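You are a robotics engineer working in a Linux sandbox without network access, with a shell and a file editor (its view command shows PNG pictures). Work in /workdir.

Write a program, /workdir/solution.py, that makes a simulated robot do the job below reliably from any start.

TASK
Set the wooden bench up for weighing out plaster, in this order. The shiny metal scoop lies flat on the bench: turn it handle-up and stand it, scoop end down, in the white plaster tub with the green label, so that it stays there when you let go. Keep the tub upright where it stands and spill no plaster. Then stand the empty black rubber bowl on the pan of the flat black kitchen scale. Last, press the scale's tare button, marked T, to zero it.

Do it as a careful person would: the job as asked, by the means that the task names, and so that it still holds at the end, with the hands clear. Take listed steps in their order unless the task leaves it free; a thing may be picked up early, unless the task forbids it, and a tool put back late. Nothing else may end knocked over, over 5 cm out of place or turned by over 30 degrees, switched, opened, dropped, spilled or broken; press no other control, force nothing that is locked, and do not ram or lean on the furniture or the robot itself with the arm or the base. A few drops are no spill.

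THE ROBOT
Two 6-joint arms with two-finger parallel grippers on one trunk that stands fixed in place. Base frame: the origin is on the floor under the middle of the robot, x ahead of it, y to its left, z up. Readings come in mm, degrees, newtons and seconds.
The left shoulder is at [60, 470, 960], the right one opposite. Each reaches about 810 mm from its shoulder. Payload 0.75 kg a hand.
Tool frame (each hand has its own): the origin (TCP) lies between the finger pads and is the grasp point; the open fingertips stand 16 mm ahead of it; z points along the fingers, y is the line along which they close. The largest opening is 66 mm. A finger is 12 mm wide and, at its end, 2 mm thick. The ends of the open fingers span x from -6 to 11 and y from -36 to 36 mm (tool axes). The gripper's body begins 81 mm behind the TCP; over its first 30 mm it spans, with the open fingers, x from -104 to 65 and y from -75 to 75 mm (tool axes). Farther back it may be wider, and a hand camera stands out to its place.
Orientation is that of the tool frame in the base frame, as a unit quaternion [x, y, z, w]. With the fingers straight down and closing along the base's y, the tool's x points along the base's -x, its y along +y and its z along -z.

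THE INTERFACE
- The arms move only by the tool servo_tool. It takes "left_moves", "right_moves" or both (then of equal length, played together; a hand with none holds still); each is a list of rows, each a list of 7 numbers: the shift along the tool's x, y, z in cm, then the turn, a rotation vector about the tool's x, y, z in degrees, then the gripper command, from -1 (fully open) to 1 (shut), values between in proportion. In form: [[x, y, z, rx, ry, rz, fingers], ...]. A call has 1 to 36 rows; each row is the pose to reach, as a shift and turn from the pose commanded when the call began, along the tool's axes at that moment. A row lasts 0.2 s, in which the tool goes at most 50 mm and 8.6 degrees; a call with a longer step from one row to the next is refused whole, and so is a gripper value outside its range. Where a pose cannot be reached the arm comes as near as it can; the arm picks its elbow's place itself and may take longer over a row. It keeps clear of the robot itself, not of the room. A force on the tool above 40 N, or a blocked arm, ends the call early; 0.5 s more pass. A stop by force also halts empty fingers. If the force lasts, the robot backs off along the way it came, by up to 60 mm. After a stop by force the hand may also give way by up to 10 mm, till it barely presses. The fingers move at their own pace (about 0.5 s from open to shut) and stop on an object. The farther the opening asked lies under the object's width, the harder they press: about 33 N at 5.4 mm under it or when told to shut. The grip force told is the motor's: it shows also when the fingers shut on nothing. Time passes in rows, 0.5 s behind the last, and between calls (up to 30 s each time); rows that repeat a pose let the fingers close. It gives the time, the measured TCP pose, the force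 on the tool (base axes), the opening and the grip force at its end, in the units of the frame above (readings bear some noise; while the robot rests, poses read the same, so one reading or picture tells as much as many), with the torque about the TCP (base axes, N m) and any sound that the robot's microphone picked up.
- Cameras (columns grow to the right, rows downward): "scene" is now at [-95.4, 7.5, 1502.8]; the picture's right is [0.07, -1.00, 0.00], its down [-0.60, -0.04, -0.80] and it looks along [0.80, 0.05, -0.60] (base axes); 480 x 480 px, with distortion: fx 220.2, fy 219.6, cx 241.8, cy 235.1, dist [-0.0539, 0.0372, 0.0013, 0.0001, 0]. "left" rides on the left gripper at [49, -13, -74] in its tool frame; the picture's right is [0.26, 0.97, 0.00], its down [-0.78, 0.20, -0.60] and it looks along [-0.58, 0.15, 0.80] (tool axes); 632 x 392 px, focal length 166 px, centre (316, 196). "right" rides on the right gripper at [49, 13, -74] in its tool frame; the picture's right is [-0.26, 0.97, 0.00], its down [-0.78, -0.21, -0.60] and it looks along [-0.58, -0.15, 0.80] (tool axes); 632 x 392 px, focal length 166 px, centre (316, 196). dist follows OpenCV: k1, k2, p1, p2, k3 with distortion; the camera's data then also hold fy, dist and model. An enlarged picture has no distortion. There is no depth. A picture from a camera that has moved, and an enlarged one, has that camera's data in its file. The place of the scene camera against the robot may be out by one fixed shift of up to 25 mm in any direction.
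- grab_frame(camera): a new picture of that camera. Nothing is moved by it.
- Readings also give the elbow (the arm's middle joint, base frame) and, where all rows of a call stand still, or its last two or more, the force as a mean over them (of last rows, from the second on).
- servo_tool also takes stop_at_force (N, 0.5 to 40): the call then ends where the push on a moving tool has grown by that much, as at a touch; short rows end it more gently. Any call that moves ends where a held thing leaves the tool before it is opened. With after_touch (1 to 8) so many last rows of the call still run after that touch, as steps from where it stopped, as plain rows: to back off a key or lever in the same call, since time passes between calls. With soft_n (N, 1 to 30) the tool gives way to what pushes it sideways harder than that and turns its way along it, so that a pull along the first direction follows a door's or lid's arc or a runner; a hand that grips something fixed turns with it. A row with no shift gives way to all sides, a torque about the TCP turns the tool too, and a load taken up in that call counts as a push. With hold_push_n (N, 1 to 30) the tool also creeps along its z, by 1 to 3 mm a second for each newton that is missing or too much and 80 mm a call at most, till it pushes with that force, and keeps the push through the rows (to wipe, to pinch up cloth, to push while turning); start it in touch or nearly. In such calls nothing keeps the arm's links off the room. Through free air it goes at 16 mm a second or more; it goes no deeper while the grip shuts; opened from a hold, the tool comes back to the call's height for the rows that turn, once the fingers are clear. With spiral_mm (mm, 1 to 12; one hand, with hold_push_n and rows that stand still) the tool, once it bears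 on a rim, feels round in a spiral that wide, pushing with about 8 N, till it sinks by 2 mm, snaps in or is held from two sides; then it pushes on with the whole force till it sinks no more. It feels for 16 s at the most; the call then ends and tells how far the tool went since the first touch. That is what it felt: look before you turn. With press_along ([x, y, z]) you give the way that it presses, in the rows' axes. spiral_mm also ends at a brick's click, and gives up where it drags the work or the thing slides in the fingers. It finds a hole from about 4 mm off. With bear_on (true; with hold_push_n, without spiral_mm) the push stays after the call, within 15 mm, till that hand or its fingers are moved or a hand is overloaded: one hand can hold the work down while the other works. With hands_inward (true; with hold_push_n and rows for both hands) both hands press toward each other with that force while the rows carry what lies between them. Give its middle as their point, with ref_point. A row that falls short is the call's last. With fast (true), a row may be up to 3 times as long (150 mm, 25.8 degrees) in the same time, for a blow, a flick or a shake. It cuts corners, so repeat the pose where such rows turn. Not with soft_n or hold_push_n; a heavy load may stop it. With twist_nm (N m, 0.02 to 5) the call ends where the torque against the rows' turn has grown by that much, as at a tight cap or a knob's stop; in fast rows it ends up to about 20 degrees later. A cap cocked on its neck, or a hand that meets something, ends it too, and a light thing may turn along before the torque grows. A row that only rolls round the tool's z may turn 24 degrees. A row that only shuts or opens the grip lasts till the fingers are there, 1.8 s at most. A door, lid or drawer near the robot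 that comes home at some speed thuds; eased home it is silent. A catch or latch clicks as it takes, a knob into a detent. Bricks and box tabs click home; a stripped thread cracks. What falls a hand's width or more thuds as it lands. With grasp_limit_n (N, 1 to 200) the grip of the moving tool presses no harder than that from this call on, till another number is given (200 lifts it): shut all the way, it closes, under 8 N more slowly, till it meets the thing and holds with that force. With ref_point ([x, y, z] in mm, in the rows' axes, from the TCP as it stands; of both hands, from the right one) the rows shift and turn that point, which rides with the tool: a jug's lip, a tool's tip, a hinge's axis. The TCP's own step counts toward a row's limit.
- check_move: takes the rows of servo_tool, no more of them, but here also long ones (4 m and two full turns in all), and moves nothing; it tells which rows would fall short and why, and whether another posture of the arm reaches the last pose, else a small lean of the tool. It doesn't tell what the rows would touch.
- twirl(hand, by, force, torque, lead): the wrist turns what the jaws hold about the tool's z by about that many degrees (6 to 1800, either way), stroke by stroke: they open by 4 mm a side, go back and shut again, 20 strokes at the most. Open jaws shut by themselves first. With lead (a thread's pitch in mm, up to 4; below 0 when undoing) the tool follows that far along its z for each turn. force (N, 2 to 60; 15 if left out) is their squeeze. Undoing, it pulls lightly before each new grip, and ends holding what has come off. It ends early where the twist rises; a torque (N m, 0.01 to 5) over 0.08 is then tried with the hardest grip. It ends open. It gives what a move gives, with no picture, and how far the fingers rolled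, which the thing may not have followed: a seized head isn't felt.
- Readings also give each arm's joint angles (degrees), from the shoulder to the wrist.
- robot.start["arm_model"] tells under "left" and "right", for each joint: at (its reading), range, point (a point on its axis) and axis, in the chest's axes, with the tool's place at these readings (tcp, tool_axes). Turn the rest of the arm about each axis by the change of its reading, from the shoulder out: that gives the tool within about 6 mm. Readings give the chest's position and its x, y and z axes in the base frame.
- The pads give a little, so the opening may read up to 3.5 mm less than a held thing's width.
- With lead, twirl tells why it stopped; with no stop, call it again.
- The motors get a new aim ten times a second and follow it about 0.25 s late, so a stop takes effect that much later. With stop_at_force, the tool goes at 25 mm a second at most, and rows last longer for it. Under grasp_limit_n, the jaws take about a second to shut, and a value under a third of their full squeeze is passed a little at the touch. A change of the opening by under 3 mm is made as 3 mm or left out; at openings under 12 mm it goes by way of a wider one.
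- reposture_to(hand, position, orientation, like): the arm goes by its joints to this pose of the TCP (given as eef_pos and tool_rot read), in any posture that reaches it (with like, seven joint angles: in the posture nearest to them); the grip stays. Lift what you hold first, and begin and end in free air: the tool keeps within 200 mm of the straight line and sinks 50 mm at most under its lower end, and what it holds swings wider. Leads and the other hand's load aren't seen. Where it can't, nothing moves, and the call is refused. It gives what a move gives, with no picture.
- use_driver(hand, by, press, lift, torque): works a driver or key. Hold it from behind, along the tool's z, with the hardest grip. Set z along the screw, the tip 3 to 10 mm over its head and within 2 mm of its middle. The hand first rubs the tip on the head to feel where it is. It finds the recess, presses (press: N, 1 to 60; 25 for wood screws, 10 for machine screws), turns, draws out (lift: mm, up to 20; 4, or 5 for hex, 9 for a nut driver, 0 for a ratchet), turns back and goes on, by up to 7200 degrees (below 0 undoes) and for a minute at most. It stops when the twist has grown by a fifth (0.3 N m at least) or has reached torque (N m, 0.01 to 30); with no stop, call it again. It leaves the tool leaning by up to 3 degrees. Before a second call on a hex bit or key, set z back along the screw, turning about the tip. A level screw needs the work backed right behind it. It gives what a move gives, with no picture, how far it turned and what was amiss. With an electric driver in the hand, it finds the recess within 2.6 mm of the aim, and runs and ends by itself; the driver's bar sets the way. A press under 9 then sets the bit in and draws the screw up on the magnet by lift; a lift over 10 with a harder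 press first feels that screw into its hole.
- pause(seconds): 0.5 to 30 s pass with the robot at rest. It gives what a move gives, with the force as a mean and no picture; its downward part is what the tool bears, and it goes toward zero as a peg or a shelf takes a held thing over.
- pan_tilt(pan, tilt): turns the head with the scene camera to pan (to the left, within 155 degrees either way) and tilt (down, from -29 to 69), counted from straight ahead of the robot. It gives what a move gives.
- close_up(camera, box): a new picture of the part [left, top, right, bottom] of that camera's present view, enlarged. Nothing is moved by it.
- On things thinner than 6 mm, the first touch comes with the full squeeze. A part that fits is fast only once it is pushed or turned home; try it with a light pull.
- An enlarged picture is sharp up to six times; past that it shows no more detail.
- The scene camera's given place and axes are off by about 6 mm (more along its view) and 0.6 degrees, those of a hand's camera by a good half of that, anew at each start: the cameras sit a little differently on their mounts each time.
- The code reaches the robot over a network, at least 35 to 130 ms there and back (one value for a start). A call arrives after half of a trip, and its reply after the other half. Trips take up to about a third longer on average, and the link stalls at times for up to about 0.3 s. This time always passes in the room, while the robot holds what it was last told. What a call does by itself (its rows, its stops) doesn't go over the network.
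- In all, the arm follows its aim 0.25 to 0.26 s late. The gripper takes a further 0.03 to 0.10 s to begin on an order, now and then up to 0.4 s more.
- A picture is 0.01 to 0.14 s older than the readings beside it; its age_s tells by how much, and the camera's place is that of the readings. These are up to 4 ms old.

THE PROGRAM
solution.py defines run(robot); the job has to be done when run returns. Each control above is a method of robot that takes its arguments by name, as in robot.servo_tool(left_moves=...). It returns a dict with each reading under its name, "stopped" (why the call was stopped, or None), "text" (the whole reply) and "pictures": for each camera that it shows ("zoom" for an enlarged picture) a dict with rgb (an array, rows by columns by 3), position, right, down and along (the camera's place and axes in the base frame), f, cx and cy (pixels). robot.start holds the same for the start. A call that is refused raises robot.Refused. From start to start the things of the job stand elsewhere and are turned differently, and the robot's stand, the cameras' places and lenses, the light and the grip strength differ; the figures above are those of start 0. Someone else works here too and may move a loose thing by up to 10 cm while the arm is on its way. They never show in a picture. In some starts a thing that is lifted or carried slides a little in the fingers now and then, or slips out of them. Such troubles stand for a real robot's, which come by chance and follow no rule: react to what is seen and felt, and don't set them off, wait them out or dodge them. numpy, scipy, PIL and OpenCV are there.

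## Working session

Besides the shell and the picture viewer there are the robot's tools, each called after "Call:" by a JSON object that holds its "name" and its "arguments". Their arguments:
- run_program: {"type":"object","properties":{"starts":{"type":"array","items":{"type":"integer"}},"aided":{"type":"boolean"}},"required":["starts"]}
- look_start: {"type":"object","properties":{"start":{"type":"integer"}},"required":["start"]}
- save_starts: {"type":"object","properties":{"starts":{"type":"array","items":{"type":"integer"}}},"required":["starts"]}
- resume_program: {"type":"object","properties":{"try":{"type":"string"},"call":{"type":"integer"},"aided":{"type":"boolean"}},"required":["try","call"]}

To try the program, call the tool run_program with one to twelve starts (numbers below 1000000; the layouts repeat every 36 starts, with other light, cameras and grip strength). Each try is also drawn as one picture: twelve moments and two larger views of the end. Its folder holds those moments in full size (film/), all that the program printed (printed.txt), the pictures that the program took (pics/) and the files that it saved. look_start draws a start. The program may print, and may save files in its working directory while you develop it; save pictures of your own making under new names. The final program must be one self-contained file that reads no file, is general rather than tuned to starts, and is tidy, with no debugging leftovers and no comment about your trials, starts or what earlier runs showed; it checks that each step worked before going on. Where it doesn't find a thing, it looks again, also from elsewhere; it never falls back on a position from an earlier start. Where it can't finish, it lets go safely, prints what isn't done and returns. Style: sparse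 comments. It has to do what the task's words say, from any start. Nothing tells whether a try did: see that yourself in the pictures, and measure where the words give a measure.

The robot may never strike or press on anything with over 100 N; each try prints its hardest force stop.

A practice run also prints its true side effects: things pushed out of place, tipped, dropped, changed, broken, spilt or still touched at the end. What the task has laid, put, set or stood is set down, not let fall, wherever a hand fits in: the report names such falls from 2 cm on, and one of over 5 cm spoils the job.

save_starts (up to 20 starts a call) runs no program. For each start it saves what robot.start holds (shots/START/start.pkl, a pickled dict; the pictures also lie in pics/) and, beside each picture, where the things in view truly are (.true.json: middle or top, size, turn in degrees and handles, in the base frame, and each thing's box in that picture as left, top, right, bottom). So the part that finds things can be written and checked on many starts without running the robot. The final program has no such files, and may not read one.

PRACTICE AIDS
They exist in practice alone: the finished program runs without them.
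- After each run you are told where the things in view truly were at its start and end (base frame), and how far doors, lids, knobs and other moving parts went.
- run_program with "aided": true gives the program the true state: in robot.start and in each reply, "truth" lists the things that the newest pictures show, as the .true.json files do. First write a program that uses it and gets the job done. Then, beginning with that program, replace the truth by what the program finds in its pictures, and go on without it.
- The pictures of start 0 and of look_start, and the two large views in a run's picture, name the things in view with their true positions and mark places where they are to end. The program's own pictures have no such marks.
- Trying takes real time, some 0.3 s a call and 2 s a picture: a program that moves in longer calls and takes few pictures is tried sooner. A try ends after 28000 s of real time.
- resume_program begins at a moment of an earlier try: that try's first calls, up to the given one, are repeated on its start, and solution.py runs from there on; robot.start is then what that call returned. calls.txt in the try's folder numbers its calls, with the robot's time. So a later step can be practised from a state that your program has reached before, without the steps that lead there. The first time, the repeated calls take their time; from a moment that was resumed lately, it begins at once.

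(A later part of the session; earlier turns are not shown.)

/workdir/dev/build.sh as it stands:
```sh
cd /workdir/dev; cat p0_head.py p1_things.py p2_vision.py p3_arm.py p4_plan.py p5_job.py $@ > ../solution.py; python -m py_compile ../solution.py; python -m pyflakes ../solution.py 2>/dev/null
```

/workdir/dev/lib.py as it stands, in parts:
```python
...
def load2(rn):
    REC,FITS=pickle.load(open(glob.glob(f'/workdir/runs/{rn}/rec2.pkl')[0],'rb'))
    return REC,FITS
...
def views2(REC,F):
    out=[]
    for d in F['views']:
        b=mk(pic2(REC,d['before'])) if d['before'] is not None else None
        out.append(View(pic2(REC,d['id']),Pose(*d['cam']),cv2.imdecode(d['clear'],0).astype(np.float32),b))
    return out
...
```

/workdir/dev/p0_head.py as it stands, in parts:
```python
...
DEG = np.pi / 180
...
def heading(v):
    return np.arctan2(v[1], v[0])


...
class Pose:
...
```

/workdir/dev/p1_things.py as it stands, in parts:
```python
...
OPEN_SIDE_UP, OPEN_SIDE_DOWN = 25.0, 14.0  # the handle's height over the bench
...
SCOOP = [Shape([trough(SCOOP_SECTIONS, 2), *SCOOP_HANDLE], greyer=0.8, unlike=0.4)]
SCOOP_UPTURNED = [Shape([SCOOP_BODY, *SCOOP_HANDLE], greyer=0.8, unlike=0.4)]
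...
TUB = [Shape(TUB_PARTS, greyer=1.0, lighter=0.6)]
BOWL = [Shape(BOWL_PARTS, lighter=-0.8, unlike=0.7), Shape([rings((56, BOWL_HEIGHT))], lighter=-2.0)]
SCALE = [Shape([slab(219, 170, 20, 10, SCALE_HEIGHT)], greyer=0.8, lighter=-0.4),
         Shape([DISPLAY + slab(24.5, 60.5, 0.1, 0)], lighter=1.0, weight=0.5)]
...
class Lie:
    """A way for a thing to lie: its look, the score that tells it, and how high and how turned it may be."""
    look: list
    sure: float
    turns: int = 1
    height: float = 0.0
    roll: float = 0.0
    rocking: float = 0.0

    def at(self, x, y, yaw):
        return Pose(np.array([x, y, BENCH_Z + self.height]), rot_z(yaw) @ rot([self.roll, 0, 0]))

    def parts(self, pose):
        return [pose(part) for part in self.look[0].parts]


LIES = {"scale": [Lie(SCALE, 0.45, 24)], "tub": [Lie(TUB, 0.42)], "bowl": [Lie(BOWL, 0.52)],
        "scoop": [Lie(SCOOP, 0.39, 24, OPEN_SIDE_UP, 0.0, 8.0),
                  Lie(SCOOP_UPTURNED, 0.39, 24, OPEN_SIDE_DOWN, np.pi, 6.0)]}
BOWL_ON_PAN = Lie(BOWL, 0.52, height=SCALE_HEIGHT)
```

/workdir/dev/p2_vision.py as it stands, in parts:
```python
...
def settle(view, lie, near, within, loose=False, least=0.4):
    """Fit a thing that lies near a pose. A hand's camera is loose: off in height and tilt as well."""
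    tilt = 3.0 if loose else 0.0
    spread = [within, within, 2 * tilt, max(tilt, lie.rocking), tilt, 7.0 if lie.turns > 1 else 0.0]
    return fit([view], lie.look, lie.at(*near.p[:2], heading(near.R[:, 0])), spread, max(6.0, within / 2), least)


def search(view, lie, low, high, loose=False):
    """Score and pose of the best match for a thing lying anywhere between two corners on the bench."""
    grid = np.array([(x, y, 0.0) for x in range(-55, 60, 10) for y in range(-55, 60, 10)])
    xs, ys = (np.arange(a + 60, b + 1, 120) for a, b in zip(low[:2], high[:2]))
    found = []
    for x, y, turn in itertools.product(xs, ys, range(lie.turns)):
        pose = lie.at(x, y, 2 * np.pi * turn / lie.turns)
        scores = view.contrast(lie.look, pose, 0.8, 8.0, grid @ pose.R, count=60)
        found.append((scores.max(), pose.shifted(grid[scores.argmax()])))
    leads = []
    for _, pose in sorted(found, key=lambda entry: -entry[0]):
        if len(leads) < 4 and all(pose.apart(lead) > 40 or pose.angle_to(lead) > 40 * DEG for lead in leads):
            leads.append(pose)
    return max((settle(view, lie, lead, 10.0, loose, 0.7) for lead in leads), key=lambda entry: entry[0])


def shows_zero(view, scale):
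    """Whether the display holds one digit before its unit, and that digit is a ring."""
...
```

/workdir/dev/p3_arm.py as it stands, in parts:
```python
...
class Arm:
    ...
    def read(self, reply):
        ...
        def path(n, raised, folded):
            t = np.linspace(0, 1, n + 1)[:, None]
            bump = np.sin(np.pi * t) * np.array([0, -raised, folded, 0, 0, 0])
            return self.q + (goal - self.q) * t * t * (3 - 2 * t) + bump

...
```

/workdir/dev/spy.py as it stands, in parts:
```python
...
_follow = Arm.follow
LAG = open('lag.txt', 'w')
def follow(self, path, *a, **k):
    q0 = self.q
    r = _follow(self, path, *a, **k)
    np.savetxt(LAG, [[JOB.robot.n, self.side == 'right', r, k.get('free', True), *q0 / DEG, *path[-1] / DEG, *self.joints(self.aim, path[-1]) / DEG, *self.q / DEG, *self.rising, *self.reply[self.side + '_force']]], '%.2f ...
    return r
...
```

```bash
cd /workdir/dev && cat p5_job.py
```

```text
# ---------------------------------------------------------------- the job

class Bench:
    """Where the things are, as the cameras tell it."""

    def __init__(self, robot, arms):
        self.robot, self.arms = robot, arms
        self.seen, self.lies = {}, {}  # in the scene camera's own reckoning
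        self.errors = {}  # where a hand's camera has shown how far that is out
        self.scoop_in_tub = False
        self.scene = None

    def steady(self):
        """Let the arms come to rest and read where they are."""
        reply = self.robot.pause(seconds=0.6)
        for arm in self.arms:
            arm.read(reply)

    def view(self, reply, name):
        picture = reply["pictures"][name]
        axes = np.array([picture[axis] for axis in ("right", "down", "along")], float).T
        return View(picture, Pose(np.array(picture["position"], float), axes),
                    np.ones(picture["rgb"].shape[:2], np.float32))

    def whole(self, camera):
        return self.view(self.robot.grab_frame(camera=camera), camera)

    def zoom(self, camera, box):
        return self.view(self.robot.close_up(camera=camera, box=box), "zoom")

    def scene_at(self, pose):
        return self.zoom("scene", self.scene.box(pose(rings((165, 0), (165, 70)))))

    def from_hand(self, arm):
        self.steady()
        return self.whole(arm.side).behind(map(arm.pose, finger_parts(arm.width)))

    def error_at(self, point):
        if not self.errors:
            return np.zeros(3)
        places, errors = zip(*self.errors.values())
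        return np.average(errors, 0, 1 / (30 + np.linalg.norm(np.array(places) - point, axis=1)) ** 2)

    def place(self, name):
        return self.seen[name].shifted(self.error_at(self.seen[name].p))

    def confirm(self, name, pose):
        """Take over what a hand's camera has measured: as the scene camera's error, or else as a move."""
        lying = self.lies[name].at(*pose.p[:2], heading(pose.R[:, 0]))
        if lying.apart(self.place(name)) < (30 if self.errors else 50):
            self.errors[name] = (self.seen[name].p, lying.p - self.seen[name].p)
        self.seen[name] = lying.shifted(-self.error_at(self.seen[name].p))

    def posts(self, but=None):
        """The things as upright cylinders to keep clear of."""
        sizes = {"tub": ([0, 0, 0], 80, 230) if self.scoop_in_tub else ([0, 0, 0], RIM_RADIUS, TUB_HEIGHT),
                 "bowl": ([0, 0, 0], RIM_RADIUS, BOWL_HEIGHT), "scoop": ([-65, 0, 0], 105, 20),
                 "scale": ([0, 0, 0], 115, SCALE_HEIGHT)}
        return [(*self.place(name)(middle)[:2], radius, self.seen[name].p[2] + height)
                for name, (middle, radius, height) in sizes.items() if name in self.seen and name != but]

    def masks(self, name, where):
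        """The other things, as far as they could be taken for this one or hide it."""
        others = {"scoop": ("scale", "tub", "bowl"), "bowl": ("tub",), "scale": ("bowl",), "tub": ()}[name]
        return [part for other in others if other in self.seen for part in self.lies[other].parts(where(other))]

    def search_scene(self, view, name):
        """Find the thing in a view of the whole bench, and check it in an enlarged one."""
        self.seen.pop(name, None)
        masks = self.masks(name, self.seen.get)
        leads = [(*search(view.behind(masks), lie, WORK_LOW, WORK_HIGH), lie) for lie in LIES[name]]
        _, lead, lie = max(leads, key=lambda entry: entry[0])
        near, lies = self.scene_at(lead).behind(masks), LIES[name]
        if name == "bowl" and "scale" in self.seen and lead.apart(self.seen["scale"]) < 125:
            lies = [BOWL_ON_PAN]
        score, pose, lie = max(((*settle(near, lie, lead, 15.0, least=0.7), lie) for lie in lies),
                               key=lambda entry: entry[0])
        if score > lie.sure:
            self.seen[name], self.lies[name] = lie.at(*pose.p[:2], heading(pose.R[:, 0])), lie

    def survey(self, *names):
        if self.scene is None:
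            self.robot.pan_tilt(pan=0, tilt=42)
            self.scene = self.whole("scene")
        corners = [(x, y, BENCH_Z) for x in (WORK_LOW[0], WORK_HIGH[0]) for y in (WORK_LOW[1], WORK_HIGH[1])]
        view = self.zoom("scene", self.scene.box(np.array(corners)))
        for name in names:
            self.search_scene(view, name)

    def search_from(self, arm, names):
        """Look over the arm's half of the bench with its hand's camera."""
        middle = np.array([380, arm.shoulder[1] / 2, BENCH_Z + 340])
        arm.opening = WIDEST
        arm.travel(Pose(middle, pointing(0.0, 33 * DEG)), self.posts())
        view = self.from_hand(arm)
        low, high = np.maximum(WORK_LOW, middle[:2] - 360), np.minimum(WORK_HIGH, middle[:2] + 420)
        for name in names:
            masked = view.behind(self.masks(name, self.place))
            score, pose, lie = max(((*search(masked, lie, low, high, True), lie) for lie in LIES[name]),
                                   key=lambda entry: entry[0])
            if score > lie.sure:
                lying = lie.at(*pose.p[:2], heading(pose.R[:, 0]))
                self.seen[name], self.lies[name] = lying.shifted(-self.error_at(pose.p)), lie

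    def close_look(self, arm, name, near):
        """The thing's pose as the hand's camera has it, sought round a pose."""
        view, lie = self.from_hand(arm).behind(self.masks(name, self.place)), self.lies[name]
        score, pose = settle(view, lie, near, 18.0, True, 0.3)
        if score < lie.sure + 0.15:
            score, pose = max((score, pose), search(view, lie, near.p - 120, near.p + 120, True),
                              key=lambda entry: entry[0])
        if score < lie.sure:
            raise Failed(f"the {arm.side} hand does not see the {name}")
        return pose


class TubWatch:
    """Follows the scoop over the tub from two sides, by what has changed since the tub stood alone."""

    def __init__(self, bench, watcher):
        self.bench, self.watcher, self.tub = bench, watcher, bench.place("tub")
        watcher.opening = WIDEST
        watcher.travel(plan_watch(watcher, self.tub), bench.posts())
        bench.steady()
        space = rings((135, -20), (135, 370))
        self.tubs = {"scene": bench.seen["tub"], watcher.side: self.tub}
        self.boxes = {camera: bench.whole(camera).box(tub(space)) for camera, tub in self.tubs.items()}
        self.backgrounds = {camera: bench.zoom(camera, box) for camera, box in self.boxes.items()}

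    def views(self):
        """Both pictures, with each camera moved so that it has the tub in the same place."""
        self.bench.steady()
        views = []
        for camera, box in self.boxes.items():
            view, spread = replace(self.bench.zoom(camera, box), before=self.backgrounds[camera]), [20, 20, 0, 0, 0, 0]
            if camera != "scene":
                view = view.behind(map(self.watcher.pose, finger_parts(WIDEST)))
                spread = [22, 22, 18, 4, 4, 0]
            score, self.tubs[camera] = fit([view], TUB, self.tubs[camera], spread, 12.0)
            if score < 0.35:
                raise Failed("the tub is not where it was")
            views.append(view.aligned(self.tubs[camera], self.tub))
        return views

    def held_scoop(self, worker):
        views = [view.behind(map(worker.pose, hand_parts(worker.width))) for view in self.views()]
        best = (-1.0, None)
        for pivot in (0, -20, 20, -40):
            near = worker.pose @ Pose(np.zeros(3), rot_y(pivot * DEG)) @ worker.load.held
            best = max(best, fit(views, SCOOP_ALOFT, near, [15, 15, 15, 6, 8, 4], 12.0), key=lambda entry: entry[0])
            if best[0] > 0.55:
                break
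        if best[0] < 0.4:
            raise Failed("the scoop is not seen over the tub")
        return best[1]

    def scoop_stands(self, released):
        views = [view.behind(map(self.tub, TUB_PARTS)) for view in self.views()]
        score, scoop = fit(views, SCOOP_ALOFT, released, [8, 25, 25, 20, 10, 10], 14.0, 0.3)
        return score > 0.35 and scoop.R[2, 0] > np.cos(40 * DEG)


class Job:
    def __init__(self, robot):
        self.robot = robot
        self.arms = [Arm(robot, "left"), Arm(robot, "right")]
        self.bench = Bench(robot, self.arms)

    def rest(self, arm):
        return Pose(np.array([250.0, np.sign(arm.shoulder[1]) * 640, BENCH_Z + 270]), pointing(0.0, 0.0))

    def park(self, *arms):
        for arm in arms or self.arms:
            if arm.pose.apart(self.rest(arm)) > 40:
                arm.travel(self.rest(arm), self.bench.posts())

    def find(self, *names):
        """With the arms out of the way, find these things; look from the hands for what the head misses."""
        self.park()
        self.bench.survey(*names)
        for arm in self.arms:
            missing = [name for name in names if name not in self.bench.seen]
            if missing:
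                self.bench.search_from(arm, missing)
                self.park()
        missing = [name for name in names if name not in self.bench.seen]
        if missing:
            raise Failed(f"the {' and the '.join(missing)} cannot be found")

    def take(self, arm, name, grip, hull):
        """Close in till the thing is seen twice in one place, then grip it and lift it."""
        bench = self.bench
        pose, posts = bench.place(name), bench.posts()
        _, look = cheapest((arm.strain(look) + crowding([look], hand_points(WIDEST), posts, 40) + 0.7 * rank, look)
                           for rank, look in enumerate(grip.looks(pose)))
        arm.opening = WIDEST
        arm.travel(look, posts)
        pose = bench.close_look(arm, name, pose)
        arm.opening = grip.opening
        for _ in range(4):
            if pose.apart(bench.place(name)) > 60:
                raise Failed(f"the {name} has moved")
            arm.reach(grip.hover(pose))
            before, pose = pose, bench.close_look(arm, name, pose)
            if np.linalg.norm((pose.p - before.p)[:2]) < 7:
                break
        else:
            raise Failed(f"the {name} does not keep still")
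        bench.confirm(name, pose)
        arm.reach(grip.on(pose))
        arm.fingers(0)
        if not grip.widths[0] < arm.width < grip.widths[1]:
            arm.fingers(grip.opening)
            raise Failed(f"the {arm.side} hand has no proper hold of the {name}")
        held = grip.on(pose).inverse() @ bench.lies[name].at(0, 0, heading(pose.R[:, 0])).shifted(0)
        held = Pose(grip.on(pose).inverse()(pose.p), held.R)
        arm.load = Load(hull, held, arm.pose @ held, grip.opening)
        del bench.seen[name]
        lifts = [arm.pose.backed(back).shifted(up * UP) for back, up in ((15, 35), (35, 20), (55, 5))]
        arm.line(min(lifts, key=arm.strain))

    def put_down(self, arm, tool):
        """Lower what the hand holds till it bears, let go and draw back."""
        arm.travel(tool.shifted(35 * UP), self.bench.posts())
        arm.reach(tool.shifted(20 * UP))
        if not arm.feel(tool, 30):
            raise Failed(f"the {arm.side} hand finds nothing to put its load on")
        arm.release(arm.load.opening)
        self.withdraw(arm)

    def withdraw(self, arm):
        ways = [arm.pose.backed(back).shifted(up * UP) for back, up in ((35, 50), (55, 30), (80, 5))]
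        arm.line(min(ways, key=arm.strain))

    def let_go(self):
        """Put back whatever is held and take the hands away from the things."""
        for arm in self.arms:
            if arm.load:
                self.put_down(arm, arm.load.source @ arm.load.held.inverse())
            elif arm.pose.p[2] < BENCH_Z + 110 or arm.opening == 0:
                arm.fingers(max(arm.opening, 40))
                self.withdraw(arm)

    def take_scoop(self, arm, grip):
        self.take(arm, "scoop", grip, SCOOP_HULL)
        look = self.bench.lies["scoop"].look
        score, scoop = fit([self.bench.from_hand(arm)], look, arm.pose @ arm.load.held, [5, 3, 4, 6, 10, 3], 8.0)
        if score > 0.45:
            arm.load.held = arm.pose.inverse() @ scoop

    def grip_for_standing(self):
        """The arm and grip that take the scoop into the tub. Lays the scoop down anew if that helps."""
        bench = self.bench
        for allowed in (9, np.inf):
            scoop, tub, posts = bench.place("scoop"), bench.place("tub"), bench.posts("scoop")
            cost, grip, arm = cheapest((*plan_scoop(arm, scoop, tub, posts), arm) for arm in self.arms)
            if cost < allowed:
                return arm, grip
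            cost, grip, arm = cheapest((*plan_any_grip(arm, scoop, posts), arm) for arm in self.arms)
            if cost == np.inf:
                break
            self.take_scoop(arm, grip)
            self.put_down(arm, plan_laying(arm, tub, posts) @ arm.load.held.inverse())
            self.find("scoop")
        raise Failed("the scoop is out of reach")

    def stand_scoop(self):
        bench = self.bench
        self.find("scale", "tub", "bowl", "scoop")
        if not bench.errors:
            self.look_at_scale()
        worker, grip = self.grip_for_standing()
        self.park(worker)
        watch = TubWatch(bench, self.arms[worker is self.arms[0]])
        self.take_scoop(worker, grip)
        tub, load, posts = watch.tub, worker.load, bench.posts()
        cost, bearing = plan_standing(worker, tub, load.held, posts)
        if cost == np.inf:
            raise Failed("the scoop has turned in the fingers")
        worker.travel(standing_pose(tub, load.held, bearing, OVER_TUB), posts)
        for _ in range(6):
            load.held = worker.pose.inverse() @ watch.held_scoop(worker)
            over = standing_pose(tub, load.held, bearing, OVER_TUB - 10)
            miss = (over @ load.held)(SCOOP_TIP) - (worker.pose @ load.held)(SCOOP_TIP)
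            if np.linalg.norm(miss[:2]) < 7 and over.angle_to(worker.pose) < 6 * DEG:
                break
            worker.reach(over)
        else:
            raise Failed("the scoop does not line up with the tub")
        worker.reach(standing_pose(tub, load.held, bearing, OVER_TUB - 20))
        if worker.feel(standing_pose(tub, load.held, bearing, 25), 0, step=12.0, lag=14.0):
            worker.line(over)
            raise Failed("the scoop has caught on the tub")
        worker.feel(standing_pose(tub, load.held, bearing, IN_TUB), 24)
        released = worker.pose @ load.held
        worker.release(30)
        worker.fingers(WIDEST)
        bench.scoop_in_tub = True
        worker.line(worker.pose.backed(90).shifted(20 * UP))
        self.park(worker)
        if not watch.scoop_stands(released):
            raise Failed("the scoop does not stand in the tub")

    def plan_press(self, scale):
        cost, tool, arm = cheapest((*plan_press(arm, scale(BUTTON), self.bench.posts("scale")), arm)
                                   for arm in self.arms)
        if cost == np.inf:
            raise Failed("the scale is out of reach")
        return arm, tool

    def look_at_scale(self):
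        bench = self.bench
        arm, press = self.plan_press(bench.place("scale"))
        arm.opening = WIDEST
        arm.travel(press.shifted([15, 0, 105]), bench.posts())
        scale = bench.close_look(arm, "scale", bench.place("scale"))
        bench.confirm("scale", scale)
        return scale

    def bowl_offset(self):
        """How far the bowl stands from the middle of the pan."""
        self.find("scale", "tub", "bowl")
        return self.bench.seen["bowl"].p - self.bench.seen["scale"](PAN)

    def set_bowl(self):
        bench = self.bench
        if np.linalg.norm(self.bowl_offset()) < 20:
            return
        bowl, pan, posts = bench.place("bowl"), bench.place("scale")(PAN), bench.posts("bowl")
        cost, grip, arm = cheapest((*plan_bowl(arm, bowl, pan, posts), arm) for arm in self.arms)
        if cost == np.inf:
            raise Failed("the bowl is out of reach")
        self.take(arm, "bowl", grip, BOWL_HULL)
        self.put_down(arm, plan_setting(arm, pan, arm.load.held, posts)[1])
        bench.seen["bowl"], bench.lies["bowl"] = bench.seen["scale"] @ Pose(PAN), BOWL_ON_PAN
        if np.linalg.norm(self.bowl_offset()) > 20:
            raise Failed("the bowl does not stand in the middle of the pan")

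    def tare(self):
        bench = self.bench
        scale = self.look_at_scale()
        arm, press = self.plan_press(scale)
        arm.opening = 0
        for _ in range(4):
            arm.reach(Pose(scale(BUTTON) + 20 * UP, press.R).backed(16), within=2.5)
            before, scale = scale, bench.close_look(arm, "scale", scale)
            if np.linalg.norm(scale(BUTTON) - before(BUTTON)) < 4:
                break
        press = Pose(scale(BUTTON), press.R).backed(16)
        arm.reach(press.shifted(8 * UP), within=2.5)
        arm.feel(press, 30, step=3.0, lag=16.0)
        arm.line(press.shifted(100 * UP))
        self.park()
        self.find("scale")
        if not shows_zero(bench.scene_at(bench.seen["scale"]), bench.seen["scale"]):
            raise Failed("the scale does not show zero")

    def attempt(self, step):
        for _ in range(6):
            try:
                step()
                return True
            except (Failed, self.robot.Refused) as trouble:
                print(f"Trouble: {trouble}.")
                self.let_go()
        return False

    def run(self):
        for arm in self.arms:
            arm.reposture(arm.joints(self.rest(arm)))
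        steps = [("stand the scoop in the tub", self.stand_scoop), ("stand the bowl on the scale", self.set_bowl),
                 ("tare the scale", self.tare)]
        while steps and self.attempt(steps[0][1]):
            steps.pop(0)
        self.park()
        print("Not done: " + "; ".join(text for text, _ in steps) + "." if steps else "Done.")


def run(robot):
    Job(robot).run()
```

```bash
cd /workdir && ls; ls runs | tail -30; cat dev/lib.py dev/sf.py dev/an2.py; ls runs/012_start19; head -c 3000 runs/012_start19/log.txt; cat runs/012_start19/printed.txt | head -30
```

```text
__pycache__
dev
m.png
m2.png
m_bowl.png
m_scale.png
m_scoop.png
m_tub.png
mont.py
pics
runs
shots
solution.py
start0
tab.py
003_start0
004_start0
005_start0
005_start1
006_start0
007_start1
007_start5
007_start7
008_start11
008_start12
008_start15
008_start2
008_start3
008_start4
009_start0
009_start12
010_start0
010_start12
011_start0
011_start14
011_start21
011_start25
012_start11
012_start15
012_start19
012_start28
012_start31
012_start6
import pickle,sys,time,glob,os
for _f in ('p0_head','p1_things','p2_vision','p3_arm','p4_plan'):
    try: exec(open(f'/workdir/dev/{_f}.py').read())
    except Exception as e: print('skip',_f,e)
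np.set_printoptions(precision=1,suppress=True,linewidth=200)
RUNS=['006_start0','007_start1','007_start5','007_start7','008_start2','008_start3','008_start4','008_start11','008_start12','008_start15']
def recs(rn,*tags):
    for r in pickle.load(open(f'/workdir/runs/{rn}/rec.pkl','rb')):
        if not tags or r['tag'] in tags or r['tag']+':'+r['cam'] in tags:
            r['pic']['rgb']=cv2.imdecode(r['pic']['png'],1); r['run']=rn
            yield r
def mk(pic,hidden=(),before=None,shift=0):
    return View(pic,Pose(np.add(pic['position'],shift),np.array([pic[a] for a in('right','down','along')],float).T),np.ones(pic['rgb'].shape[:2],np.float32),before).behind(hidden)
def tpose(r,n):
    T=r['truth'] if 'truth' in r else r
    if n=='scale': p=T['kitchen scale pan']['top']; return Pose(np.array([p[0]-18,p[1],880.]))
    t=T[{'scoop':'flour scoop','tub':'plaster tub','bowl':'rubber bowl'}[n]]
    if n=='scoop':
        R=rot_z(t['yaw']*DEG); return Pose(np.array(t['handles'][0])-R@[3.5,0,0],R)
    return Pose(np.array([*t['centre'][:2],t['centre'][2]-(50 if n=='tub' else 30)]))
def draw(v,items,label='',crop=None,S=None,img=None):
    im=v.picture['rgb'][...,::-1].copy() if img is None else img; k=2; im=cv2.resize(im,None,fx=k,fy=k,interpolation=cv2.INTER_CUBIC); allp=[]
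    for thing,pose,col in items:
        for sh in thing:
            P,N=v.outline(sh,pose,110*sh.weight); P=P[v.tones(pose(P),1)[...,3]>0.5]
            for u in v.project(pose(P)): cv2.circle(im,tuple(((u+.5)*k).astype(int)),2,col,-1); allp.append(u*k)
    if crop and allp:
        a=np.array(allp); c=(a.min(0)+a.max(0))/2; h=max(20,(a.max(0)-a.min(0)).max()/2*crop)
        M=np.array([[1,0,h-c[0]],[0,1,h-c[1]]]); im=cv2.warpAffine(im,M,(int(2*h),int(2*h)))
    if S: im=cv2.resize(im,(int(S*im.shape[1]/im.shape[0]),S),interpolation=cv2.INTER_AREA)
    cv2.putText(im,label,(3,13),0,0.42,(0,255,255),1); return im
def sheet(ims,cols,out='/workdir/m.png'):
    H=max(i.shape[0] for i in ims); W=max(i.shape[1] for i in ims)
    rows=(len(ims)+cols-1)//cols; M=np.zeros((rows*H,cols*W,3),np.uint8)
    for k,i in enumerate(ims): M[k//cols*H:k//cols*H+i.shape[0],k%cols*W:k%cols*W+i.shape[1]]=i
    cv2.imwrite(out,M)
def fing(pose,w):
    hp=hand_points(w)[:12]; return [pose(np.vstack([f,f*[1,0,1]+[0,np.sign(f[0,1])*w/2,0]])) for f in (hp[0::2],hp[1::2])]
def tool(r,side): a=r['arms'][side]; return Pose(a[0],a[1]),a[2]
def fingers_hull(opening):
    return [np.array([(x,s*(opening/2+out),z) for z,x0,t in ((19,8,3),(-15,16,20),(-32,23,52),(-55,23,52)) for x in (-x0,x0) for out in (-1,t)],float) for s in (-1,1)]
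def load2(rn):
    REC,FITS=pickle.load(open(glob.glob(f'/workdir/runs/{rn}/rec2.pkl')[0],'rb'))
    return REC,FITS
def pic2(REC,i):
    p=REC[i]['pic']
    if 'rgb' not in p: p['rgb']=cv2.imdecode(p['png'],1)
    return p
def views2(REC,F):
    out=[]
    for d in F['views']:
        b=mk(pic2(REC,d['before'])) if d['before'] is not None else None
        out.append(View(pic2(REC,d['id']),Pose(*d['cam']),cv2.imdecode(d['clear'],0).astype(np.float32),b))
    return out
def shade(v):
    img=v.picture['rgb'][...,::-1].copy(); img[v.clear==0]=img[v.clear==0]*0.8+[45,0,0]; return img
# sf.py cols size crop run:fit,fit ...   (fit "n" suffix: newness map)
exec(open('/workdir/dev/lib.py').read())
cols,S,crop=int(sys.argv[1]),int(sys.argv[2]),float(sys.argv[3]); ims=[]
for a in sys.argv[4:]:
    rn,fs=a.split(':'); REC,FITS=load2(rn)
    for f in fs.split(','):
        if f[0]=='p':
            ims.append(draw(mk(pic2(REC,int(f[1:]))),[],f'{rn} {f}',None,S)); continue
        F=FITS[int(f.rstrip('n'))]
        for v in views2(REC,F):
            look=globals()[F['look']]; p=Pose(*F['pose']); img=shade(v)
            lab=f"{rn} {f} {F['look']} {F['score']:.2f} ({v.contrast(look,p,0.4)[0]:.2f})"
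            ims.append(draw(v,[(look,p,(0,255,0))],lab,crop or None,S,img))
            if f.endswith('n'):
                ims.append(draw(v,[(look,p,(0,255,0))],lab,crop or None,S,np.dstack([(v.maps['sharp'][...,2]*120).astype(np.uint8)]*3)))
sheet(ims,cols)
exec(open('/workdir/dev/lib.py').read())
np.set_printoptions(precision=2,suppress=True)
for f in sys.argv[1:]:
    D=np.loadtxt(f'/workdir/runs/{f}/lag.txt'); print(f)
    for d in D:
        if d[1]: continue
        q0,tg,cm,q,ri,F=d[4:10],d[10:16],d[16:22],d[22:28],d[28:34],d[34:]
        reach=305.9*np.sin(q[1]*DEG)+300*np.sin((q[1]+q[2])*DEG)
        print(int(d[0]),'F' if d[3] else 'c',f'r{reach:.0f} e{q[2]:.0f}',' | '.join(f"{'+' if ri[j] else '-'} want{tg[j]-q0[j]:6.2f} miss{q[j]-tg[j]:5.2f} lag{q[j]-cm[j]:5.2f}" for j in (1,2,4)),F.round())
calls.txt
film
film.png
lag.txt
log.txt
pics
printed.txt
rec2.pkl
solution.py
1 0.9 reposture left [ 252.7  643.5 1144. ] w 66.0 F [6.6, 7.7, 9.7] q [-42.0, -15.7, 0.0, 90.5, -0.1, 107.0, -41.9] 
2 3.6 reposture right [ 253.5 -641.5 1143.8] w 66.0 F [9.9, -6.5, 9.3] q [-41.6, -16.0, 0.0, 90.7, 0.0, 106.9, -41.7] 
4 None pic 0 survey<stand_scoop scoop ([654.0, 406.0, 901.0], 25.0, 0, [[713.0, 435.0, 905.0]]) tub ([612.0, 238.0, 930.0], 84.0, 0, None) bowl ([630.0, 34.0, 910.0], -115.0, 0, None)
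5 None pic 1 survey<stand_scoop scoop ([654.0, 406.0, 901.0], 25.0, 0, [[713.0, 435.0, 905.0]]) tub ([612.0, 238.0, 930.0], 84.0, 0, None) bowl ([630.0, 34.0, 910.0], -115.0, 0, None)
6 None pic 2 search_scene:scale<survey:scale<stand_scoop scoop ([654.0, 406.0, 901.0], 25.0, 0, [[713.0, 435.0, 905.0]]) tub ([612.0, 238.0, 930.0], 84.0, 0, None) bowl ([630.0, 34.0, 910.0], -115.0, 0, None)
      fit 4 search_scene:scale<survey:scale<stand_scoop SCALE 0.58 [ 640.1 -182.7  880. ] d [ 0.7 -2.   0. ] [0. 0. 0.]
7 None pic 3 search_scene:tub<survey:tub<stand_scoop scoop ([654.0, 406.0, 901.0], 25.0, 0, [[713.0, 435.0, 905.0]]) tub ([612.0, 238.0, 930.0], 84.0, 0, None) bowl ([630.0, 34.0, 910.0], -115.0, 0, None)
      fit 9 search_scene:tub<survey:tub<stand_scoop TUB 0.93 [636.2 238.2 880. ] d [-0.8 -0.7  0. ] [0. 0. 0.]
8 None pic 4 search_scene:bowl<survey:bowl<stand_scoop scoop ([654.0, 406.0, 901.0], 25.0, 0, [[713.0, 435.0, 905.0]]) tub ([612.0, 238.0, 930.0], 84.0, 0, None) bowl ([630.0, 34.0, 910.0], -115.0, 0, None)
      fit 14 search_scene:bowl<survey:bowl<stand_scoop BOWL 0.85 [658.4  33.6 880. ] d [-2.3 -1.4  0. ] [0. 0. 0.]
9 None pic 5 search_scene:scoop<survey:scoop<stand_scoop scoop ([654.0, 406.0, 901.0], 25.0, 0, [[713.0, 435.0, 905.0]]) tub ([612.0, 238.0, 930.0], 84.0, 0, None) bowl ([630.0, 34.0, 910.0], -115.0, 0, None)
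      fit 23 search_scene:scoop<survey:scoop<stand_scoop SCOOP 0.66 [722.9 431.2 905. ] d [-1.3 -1.5  0. ] [ 3.7  0.  -0.2]
      fit 24 search_scene:scoop<survey:scoop<stand_scoop SCOOP_UPTURNED 0.41 [732.3 437.4 894. ] d [8.2 4.6 0. ] [ 2.1 -0.   1.6]
10 None pic 6 survey<stand_scoop scoop ([654.0, 406.0, 901.0], 25.0, 0, [[713.0, 435.0, 905.0]]) tub ([612.0, 238.0, 930.0], 84.0, 0, None) bowl ([630.0, 34.0, 910.0], -115.0, 0, None)
11 None pic 7 search_scene:scale<survey:scale<stand_scoop scoop ([654.0, 406.0, 901.0], 25.0, 0, [[713.0, 435.0, 905.0]]) tub ([612.0, 238.0, 930.0], 84.0, 0, None) bowl ([630.0, 34.0, 910.0], -115.0, 0, None)
      fit 29 search_scene:scale<survey:scale<stand_scoop SCALE 0.63 [ 641.7 -182.7  880. ] d [ 2.3 -1.5  0. ] [ 0.   0.  -0.4]
12 None pic 8 search_scene:tub<survey:tub<stand_scoop scoop ([654.0, 406.0, 901.0], 25.0, 0, [[713.0, 435.0, 905.0]]) tub ([612.0, 238.0, 930.0], 84.0, 0, None) bowl ([630.0, 34.0, 910.0], -115.0, 0, None)
      fit 34 search_scene:tub<survey:tub<stand_scoop TUB 0.93 [636.2 238.2 880. ] d [-0.8 -0.6  0. ] [0. 0. 0.]
13 None pic 9 search_scene:bowl<survey:bowl<stand_scoop scoop ([654.0, 406.0, 901.0], 25.0, 0, [[713.0, 435.0, 905.0]]) tub (Trouble: the scale is out of reach.
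calls 14 pics 11 clock 0.9 cpu 13
Traceback (most recent call last):
  File "solution.py", line 1190, in run
    try: JOB.run()
         ~~~~~~~^^
  File "solution.py", line 1131, in run
    while steps and self.attempt(steps[0][1]):
                    ~~~~~~~~~~~~^^^^^^^^^^^^^
  File "solution.py", line 1119, in attempt
    step()
    ~~~~^^
  File "solution.py", line 1029, in stand_scoop
    self.look_at_scale()
    ~~~~~~~~~~~~~~~~~~^^
  File "solution.py", line 1073, in look_at_scale
    arm.travel(press.shifted([15, 0, 105]), bench.posts())
    ~~~~~~~~~~^^^^^^^^^^^^^^^^^^^^^^^^^^^^^^^^^^^^^^^^^^^^
  File "solution.py", line 544, in travel
    if self.follow(self.arch(q, posts, points)) and self.aim_known:
       ~~~~~~~~~~~^^^^^^^^^^^^^^^^^^^^^^^^^^^^^
  File "solution.py", line 1197, in follow
    r = _follow(self, path, *a, **k)
  File "solution.py", line 464, in follow
    for p, R in zip(*self.forward(np.array(list(self.commands(path))))):
                                           ~~~~^^^^^^^^^^^^^^^^^^^^^
```

```bash
cd /workdir/dev && export OMP_NUM_THREADS=1 OPENBLAS_NUM_THREADS=1 && cat > t13.py <<'E'
exec(open('/workdir/dev/lib.py').read())
REC,FITS=load2('012_start19')
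for i,F in enumerate(FITS):
    if F['look']=='SCALE': print(i,F['tag'],round(F['score'],2),F['pose'][0],round(heading(F['pose'][1][:,0])/DEG))
print(REC[0]['truth'].keys())
for k,v in REC[0]['truth'].items(): print(k,v)
E
python t13.py; python sf.py 3 400 1.3 012_start19:0,1,4,25,26,29
```

```text
0 search<search_scene:scale<survey:scale 0.51 [ 639.9 -180.8  880. ] 1
1 search<search_scene:scale<survey:scale 0.51 [ 639.4 -180.7  880. ] -180
2 search<search_scene:scale<survey:scale 0.28 [ 679.7 -180.5  880. ] -180
3 search<search_scene:scale<survey:scale 0.25 [707.   60.9 880. ] 176
4 search_scene:scale<survey:scale<stand_scoop 0.58 [ 640.1 -182.7  880. ] -180
25 search<search_scene:scale<survey:scale 0.52 [ 639.3 -181.2  880. ] 1
26 search<search_scene:scale<survey:scale 0.52 [ 639.3 -180.9  880. ] -180
27 search<search_scene:scale<survey:scale 0.28 [ 679.6 -180.9  880. ] -180
28 search<search_scene:scale<survey:scale 0.23 [ 612.7 -196.4  880. ] -89
29 search_scene:scale<survey:scale<stand_scoop 0.63 [ 641.7 -182.7  880. ] 0
dict_keys(['flour scoop', 'plaster tub', 'rubber bowl', 'kitchen scale pan', 'kitchen scale'])
flour scoop {'name': 'flour scoop', 'centre': [654.0, 406.0, 901.0], 'size': [219.0, 75.0, 41.0], 'yaw': 25.0, 'tilt': 0, 'foot_top_z': [880.0, 921.0], 'handles': [[713.0, 435.0, 905.0]]}
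plaster tub {'name': 'plaster tub', 'centre': [612.0, 238.0, 930.0], 'size': [120.0, 117.0, 100.0], 'yaw': 84.0, 'tilt': 0, 'foot_top_z': [880.0, 980.0]}
rubber bowl {'name': 'rubber bowl', 'centre': [630.0, 34.0, 910.0], 'size': [120.0, 117.0, 60.0], 'yaw': -115.0, 'tilt': 0, 'foot_top_z': [880.0, 940.0]}
kitchen scale pan {'name': 'kitchen scale pan', 'top': [628.0, -180.0, 898.0], 'size': [146.0, 140.0], 'yaw': -90.0}
kitchen scale {'name': 'kitchen scale', 'centre': [610.0, -180.0, 889.0], 'size': [170.0, 220.0, 18.0], 'yaw': -90.0, 'tilt': 0, 'foot_top_z': [880.0, 898.0]}
```

View /workdir/m.png

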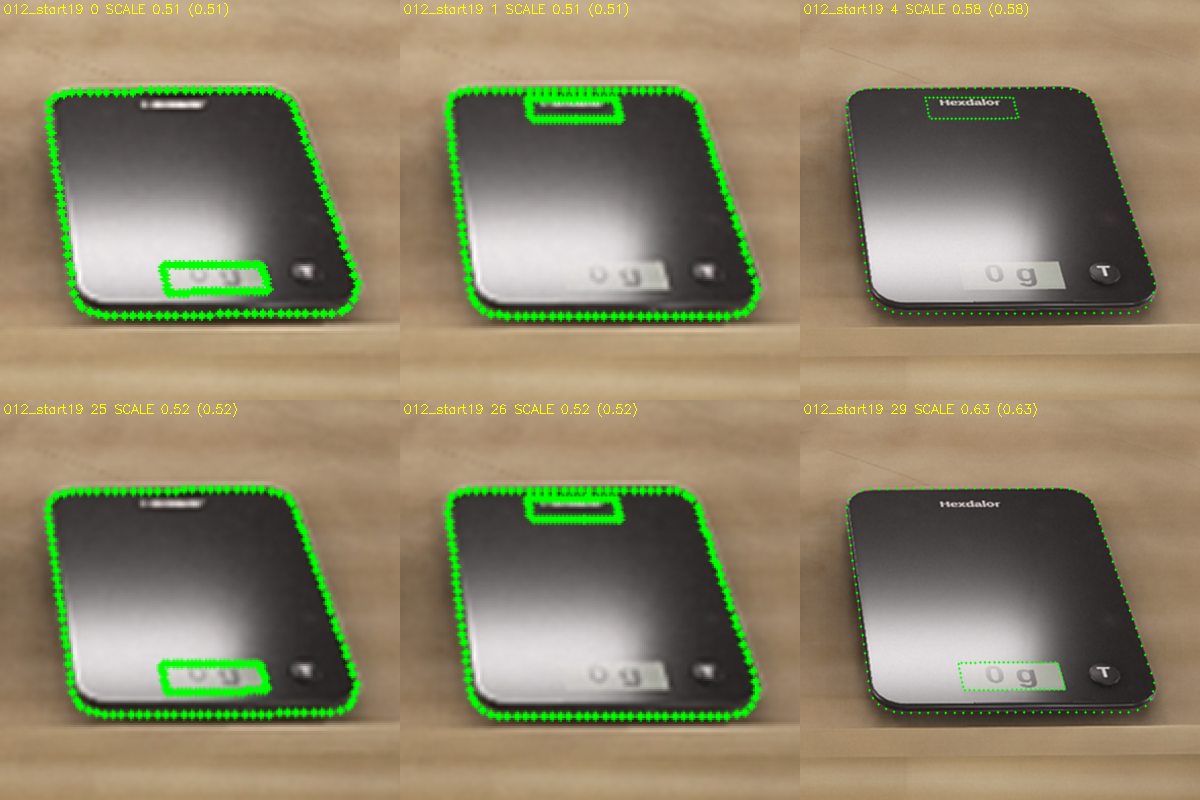

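```bash
cd /workdir/dev && export OMP_NUM_THREADS=1 OPENBLAS_NUM_THREADS=1 && python - <<'E'
import re
s=open('spy.py').read()
s=s.replace("LAG = open('lag.txt', 'w')","_LAGF = open('lag.txt', 'w')").replace("np.savetxt(LAG,","np.savetxt(_LAGF,").replace("LAG.flush()","_LAGF.flush()")
open('spy.py','w').write(s)
s=open('p1_things.py').read()
s=s.replace('''    turns: int = 1
''','''    yaws: range = range(1)
''')
s=s.replace('''LIES = {"scale": [Lie(SCALE, 0.45, 24)], "tub": [Lie(TUB, 0.42)], "bowl": [Lie(BOWL, 0.52)],
        "scoop": [Lie(SCOOP, 0.39, 24, OPEN_SIDE_UP, 0.0, 8.0),
                  Lie(SCOOP_UPTURNED, 0.39, 24, OPEN_SIDE_DOWN, np.pi, 6.0)]}''','''LIES = {"scale": [Lie(SCALE, 0.42, range(-75, 76, 15))], "tub": [Lie(TUB, 0.42)], "bowl": [Lie(BOWL, 0.52)],
        "scoop": [Lie(SCOOP, 0.39, range(0, 360, 15), OPEN_SIDE_UP, 0.0, 8.0),
                  Lie(SCOOP_UPTURNED, 0.39, range(0, 360, 15), OPEN_SIDE_DOWN, np.pi, 6.0)]}''')
open('p1_things.py','w').write(s)
s=open('p2_vision.py').read()
s=s.replace("7.0 if lie.turns > 1 else 0.0","7.0 if len(lie.yaws) > 1 else 0.0")
s=s.replace('''    for x, y, turn in itertools.product(xs, ys, range(lie.turns)):
        pose = lie.at(x, y, 2 * np.pi * turn / lie.turns)''','''    for x, y, yaw in itertools.product(xs, ys, lie.yaws):
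        pose = lie.at(x, y, yaw * DEG)''')
open('p2_vision.py','w').write(s)
E
cat > t14.py <<'E'
exec(open('/workdir/dev/lib.py').read())
for rn in sorted(os.listdir('/workdir/runs')):
    if not os.path.exists(f'/workdir/runs/{rn}/rec2.pkl'): continue
    REC,FITS=load2(rn)
    for i,F in enumerate(FITS):
        if F['look']=='SCALE' and not F['tag'].startswith('search<'):
            v=views2(REC,F)[0]; print(rn,i,F['tag'],round(F['score'],2),shows_zero(v,Pose(*F['pose'])))
E
python t14.py; sh build.sh spy.py
```

```text
010_start0 4 search_scene:scale<survey:scale<stand_scoop 0.83 True
010_start0 25 close_look:scale<look_at_scale<stand_scoop 0.86 True
010_start0 45 search_scene:scale<survey:scale<stand_scoop 0.83 True
010_start0 88 search_scene:scale<survey:scale<set_bowl 0.83 True
010_start0 105 search_scene:scale<survey:scale<set_bowl 0.83 False
010_start0 116 close_look:scale<look_at_scale<tare 0.89 False
010_start0 117 close_look:scale<tare 0.91 False
010_start0 122 search_scene:scale<survey:scale<tare 0.84 True
010_start12 4 search_scene:scale<survey:scale<stand_scoop 0.73 True
010_start12 25 close_look:scale<look_at_scale<stand_scoop 0.86 False
010_start12 61 search_scene:scale<survey:scale<set_bowl 0.73 True
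010_start12 78 search_scene:scale<survey:scale<set_bowl 0.75 False
010_start12 89 close_look:scale<look_at_scale<tare 0.89 False
010_start12 90 close_look:scale<tare 0.68 False
010_start12 91 close_look:scale<tare 0.42 False
010_start12 96 close_look:scale<look_at_scale<tare 0.89 False
010_start12 97 close_look:scale<tare 0.44 False
010_start12 102 close_look:scale<look_at_scale<tare 0.89 False
010_start12 103 close_look:scale<tare 0.45 False
010_start12 108 close_look:scale<look_at_scale<tare 0.89 False
010_start12 109 close_look:scale<tare 0.5 False
010_start12 114 close_look:scale<tare 0.43 False
010_start12 119 close_look:scale<look_at_scale<tare 0.89 False
010_start12 120 close_look:scale<tare 0.51 False
010_start12 125 close_look:scale<tare 0.4 False
011_start0 4 search_scene:scale<survey:scale 0.83 True
011_start0 25 close_look:scale<look_at_scale 0.86 True
011_start14 4 search_scene:scale<survey:scale 0.8 True
011_start14 25 close_look:scale<look_at_scale 0.86 True
011_start21 4 search_scene:scale<survey:scale 0.8 True
011_start21 25 close_look:scale<look_at_scale 0.87 True
011_start25 4 search_scene:scale<survey:scale 0.74 True
011_start25 25 close_look:scale<look_at_scale 0.86 True
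012_start11 4 search_scene:scale<survey:scale<stand_scoop 0.77 True
012_start15 4 search_scene:scale<survey:scale<stand_scoop 0.76 True
012_start19 4 search_scene:scale<survey:scale<stand_scoop 0.58 False
012_start19 29 search_scene:scale<survey:scale<stand_scoop 0.63 True
012_start28 4 search_scene:scale<survey:scale<stand_scoop 0.69 True
012_start31 4 search_scene:scale<survey:scale<stand_scoop 0.72 True
012_start6 4 search_scene:scale<survey:scale<stand_scoop 0.78 True
```

Call:
{"name": "run_program", "arguments": {"starts": [6,19], "aided": true}}

```text
start 6: the program ran to its end; ended at 343 s after 220 calls; force stops 0; side effects: none; picture: runs/013_start6/film.png
truly, at the start (base frame, mm): flour scoop middle [503.0, 308.0, 901.0], turned -73.0 degrees; plaster tub middle [634.0, 106.0, 930.0], turned 15.0 degrees; rubber bowl middle [593.0, -72.0, 910.0], turned -168.0 degrees; kitchen scale pan top [578.0, -280.0, 898.0], turned -90.0 degrees; kitchen scale middle [560.0, -280.0, 889.0], turned -90.0 degrees
truly, at the end (base frame, mm): flour scoop middle [620.0, 132.0, 982.0], turned 128.0 degrees; plaster tub middle [634.0, 107.0, 930.0], turned 15.0 degrees; rubber bowl middle [575.0, -277.0, 928.0], turned -165.0 degrees; kitchen scale tare button middle [474.0, -335.0, 899.0], slid to -0.0 (shut 0.0, open 2.0)
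truly, parts that move: kitchen scale tare button slides from 0 (shut) to 2 (open) mm: -0 at the start, -0 to 2 on the way, -0 at the end; laser measure key slides from 0 (shut) to 4 (open) mm: -0 at the start, -0 to -0 on the way, -0 at the end; cordless driver chuck turns from 0 (shut) to 360 (open) degrees: -0 at the start, -0 to -0 on the way, -0 at the end; cordless driver trigger slides from 0 (shut) to 8 (open) mm: -0 at the start, -0 to -0 on the way, -0 at the end; fourth hinge screw slides from 0 (shut) to 10 (open) mm: 0 at the start, 0 to 0 on the way, 0 at the end; cordless driver direction switch turns from 0 (shut) to 90 (open) degrees: 0 at the start, 0 to 0 on the way, 0 at the end
Trouble: the scale does not show zero.
Trouble: the scale does not show zero.
Trouble: the scale does not show zero.
Trouble: the scale does not show zero.
Trouble: the scale does not show zero.
Trouble: the scale does not show zero.
Not done: tare the scale.
calls 220 pics 66 clock 323.1 cpu 36

start 19: the program ran to its end; ended at 498 s after 284 calls; force stops 0; side effects: none; picture: runs/013_start19/film.png
truly, at the start (base frame, mm): flour scoop middle [654.0, 406.0, 901.0], turned 25.0 degrees; plaster tub middle [612.0, 238.0, 930.0], turned 84.0 degrees; rubber bowl middle [630.0, 34.0, 910.0], turned -115.0 degrees; kitchen scale pan top [628.0, -180.0, 898.0], turned -90.0 degrees; kitchen scale middle [610.0, -180.0, 889.0], turned -90.0 degrees
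truly, at the end (base frame, mm): flour scoop middle [584.0, 253.0, 985.0], turned 154.0 degrees; plaster tub middle [612.0, 239.0, 930.0], turned 84.0 degrees; rubber bowl middle [632.0, -186.0, 928.0], turned -168.0 degrees; kitchen scale tare button middle [524.0, -235.0, 899.0], slid to -0.0 (shut 0.0, open 2.0)
truly, parts that move: kitchen scale tare button slides from 0 (shut) to 2 (open) mm: -0 at the start, -0 to 2 on the way, -0 at the end; laser measure key slides from 0 (shut) to 4 (open) mm: -0 at the start, -0 to -0 on the way, -0 at the end; cordless driver chuck turns from 0 (shut) to 360 (open) degrees: -0 at the start, -0 to -0 on the way, -0 at the end; cordless driver trigger slides from 0 (shut) to 8 (open) mm: -0 at the start, -0 to -0 on the way, -0 at the end; fourth hinge screw slides from 0 (shut) to 10 (open) mm: 0 at the start, 0 to 0 on the way, 0 at the end; third hinge screw slides from 0 (shut) to 10 (open) mm: 0 at the start, 0 to 0 on the way, 0 at the end; second hinge screw slides from 0 (shut) to 10 (open) mm: 0 at the start, 0 to 0 on the way, 0 at the end; first hinge screw slides from 0 (shut) to 10 (open) mm: 0 at the start, 0 to 0 on the way, 0 at the end
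Trouble: the bowl does not stand in the middle of the pan.
Trouble: the scale does not show zero.
Trouble: the scale does not show zero.
Trouble: the scale does not show zero.
Trouble: the scale does not show zero.
Trouble: the scale does not show zero.
Trouble: the scale does not show zero.
Not done: tare the scale.
calls 284 pics 81 clock 473.9 cpu 47
```

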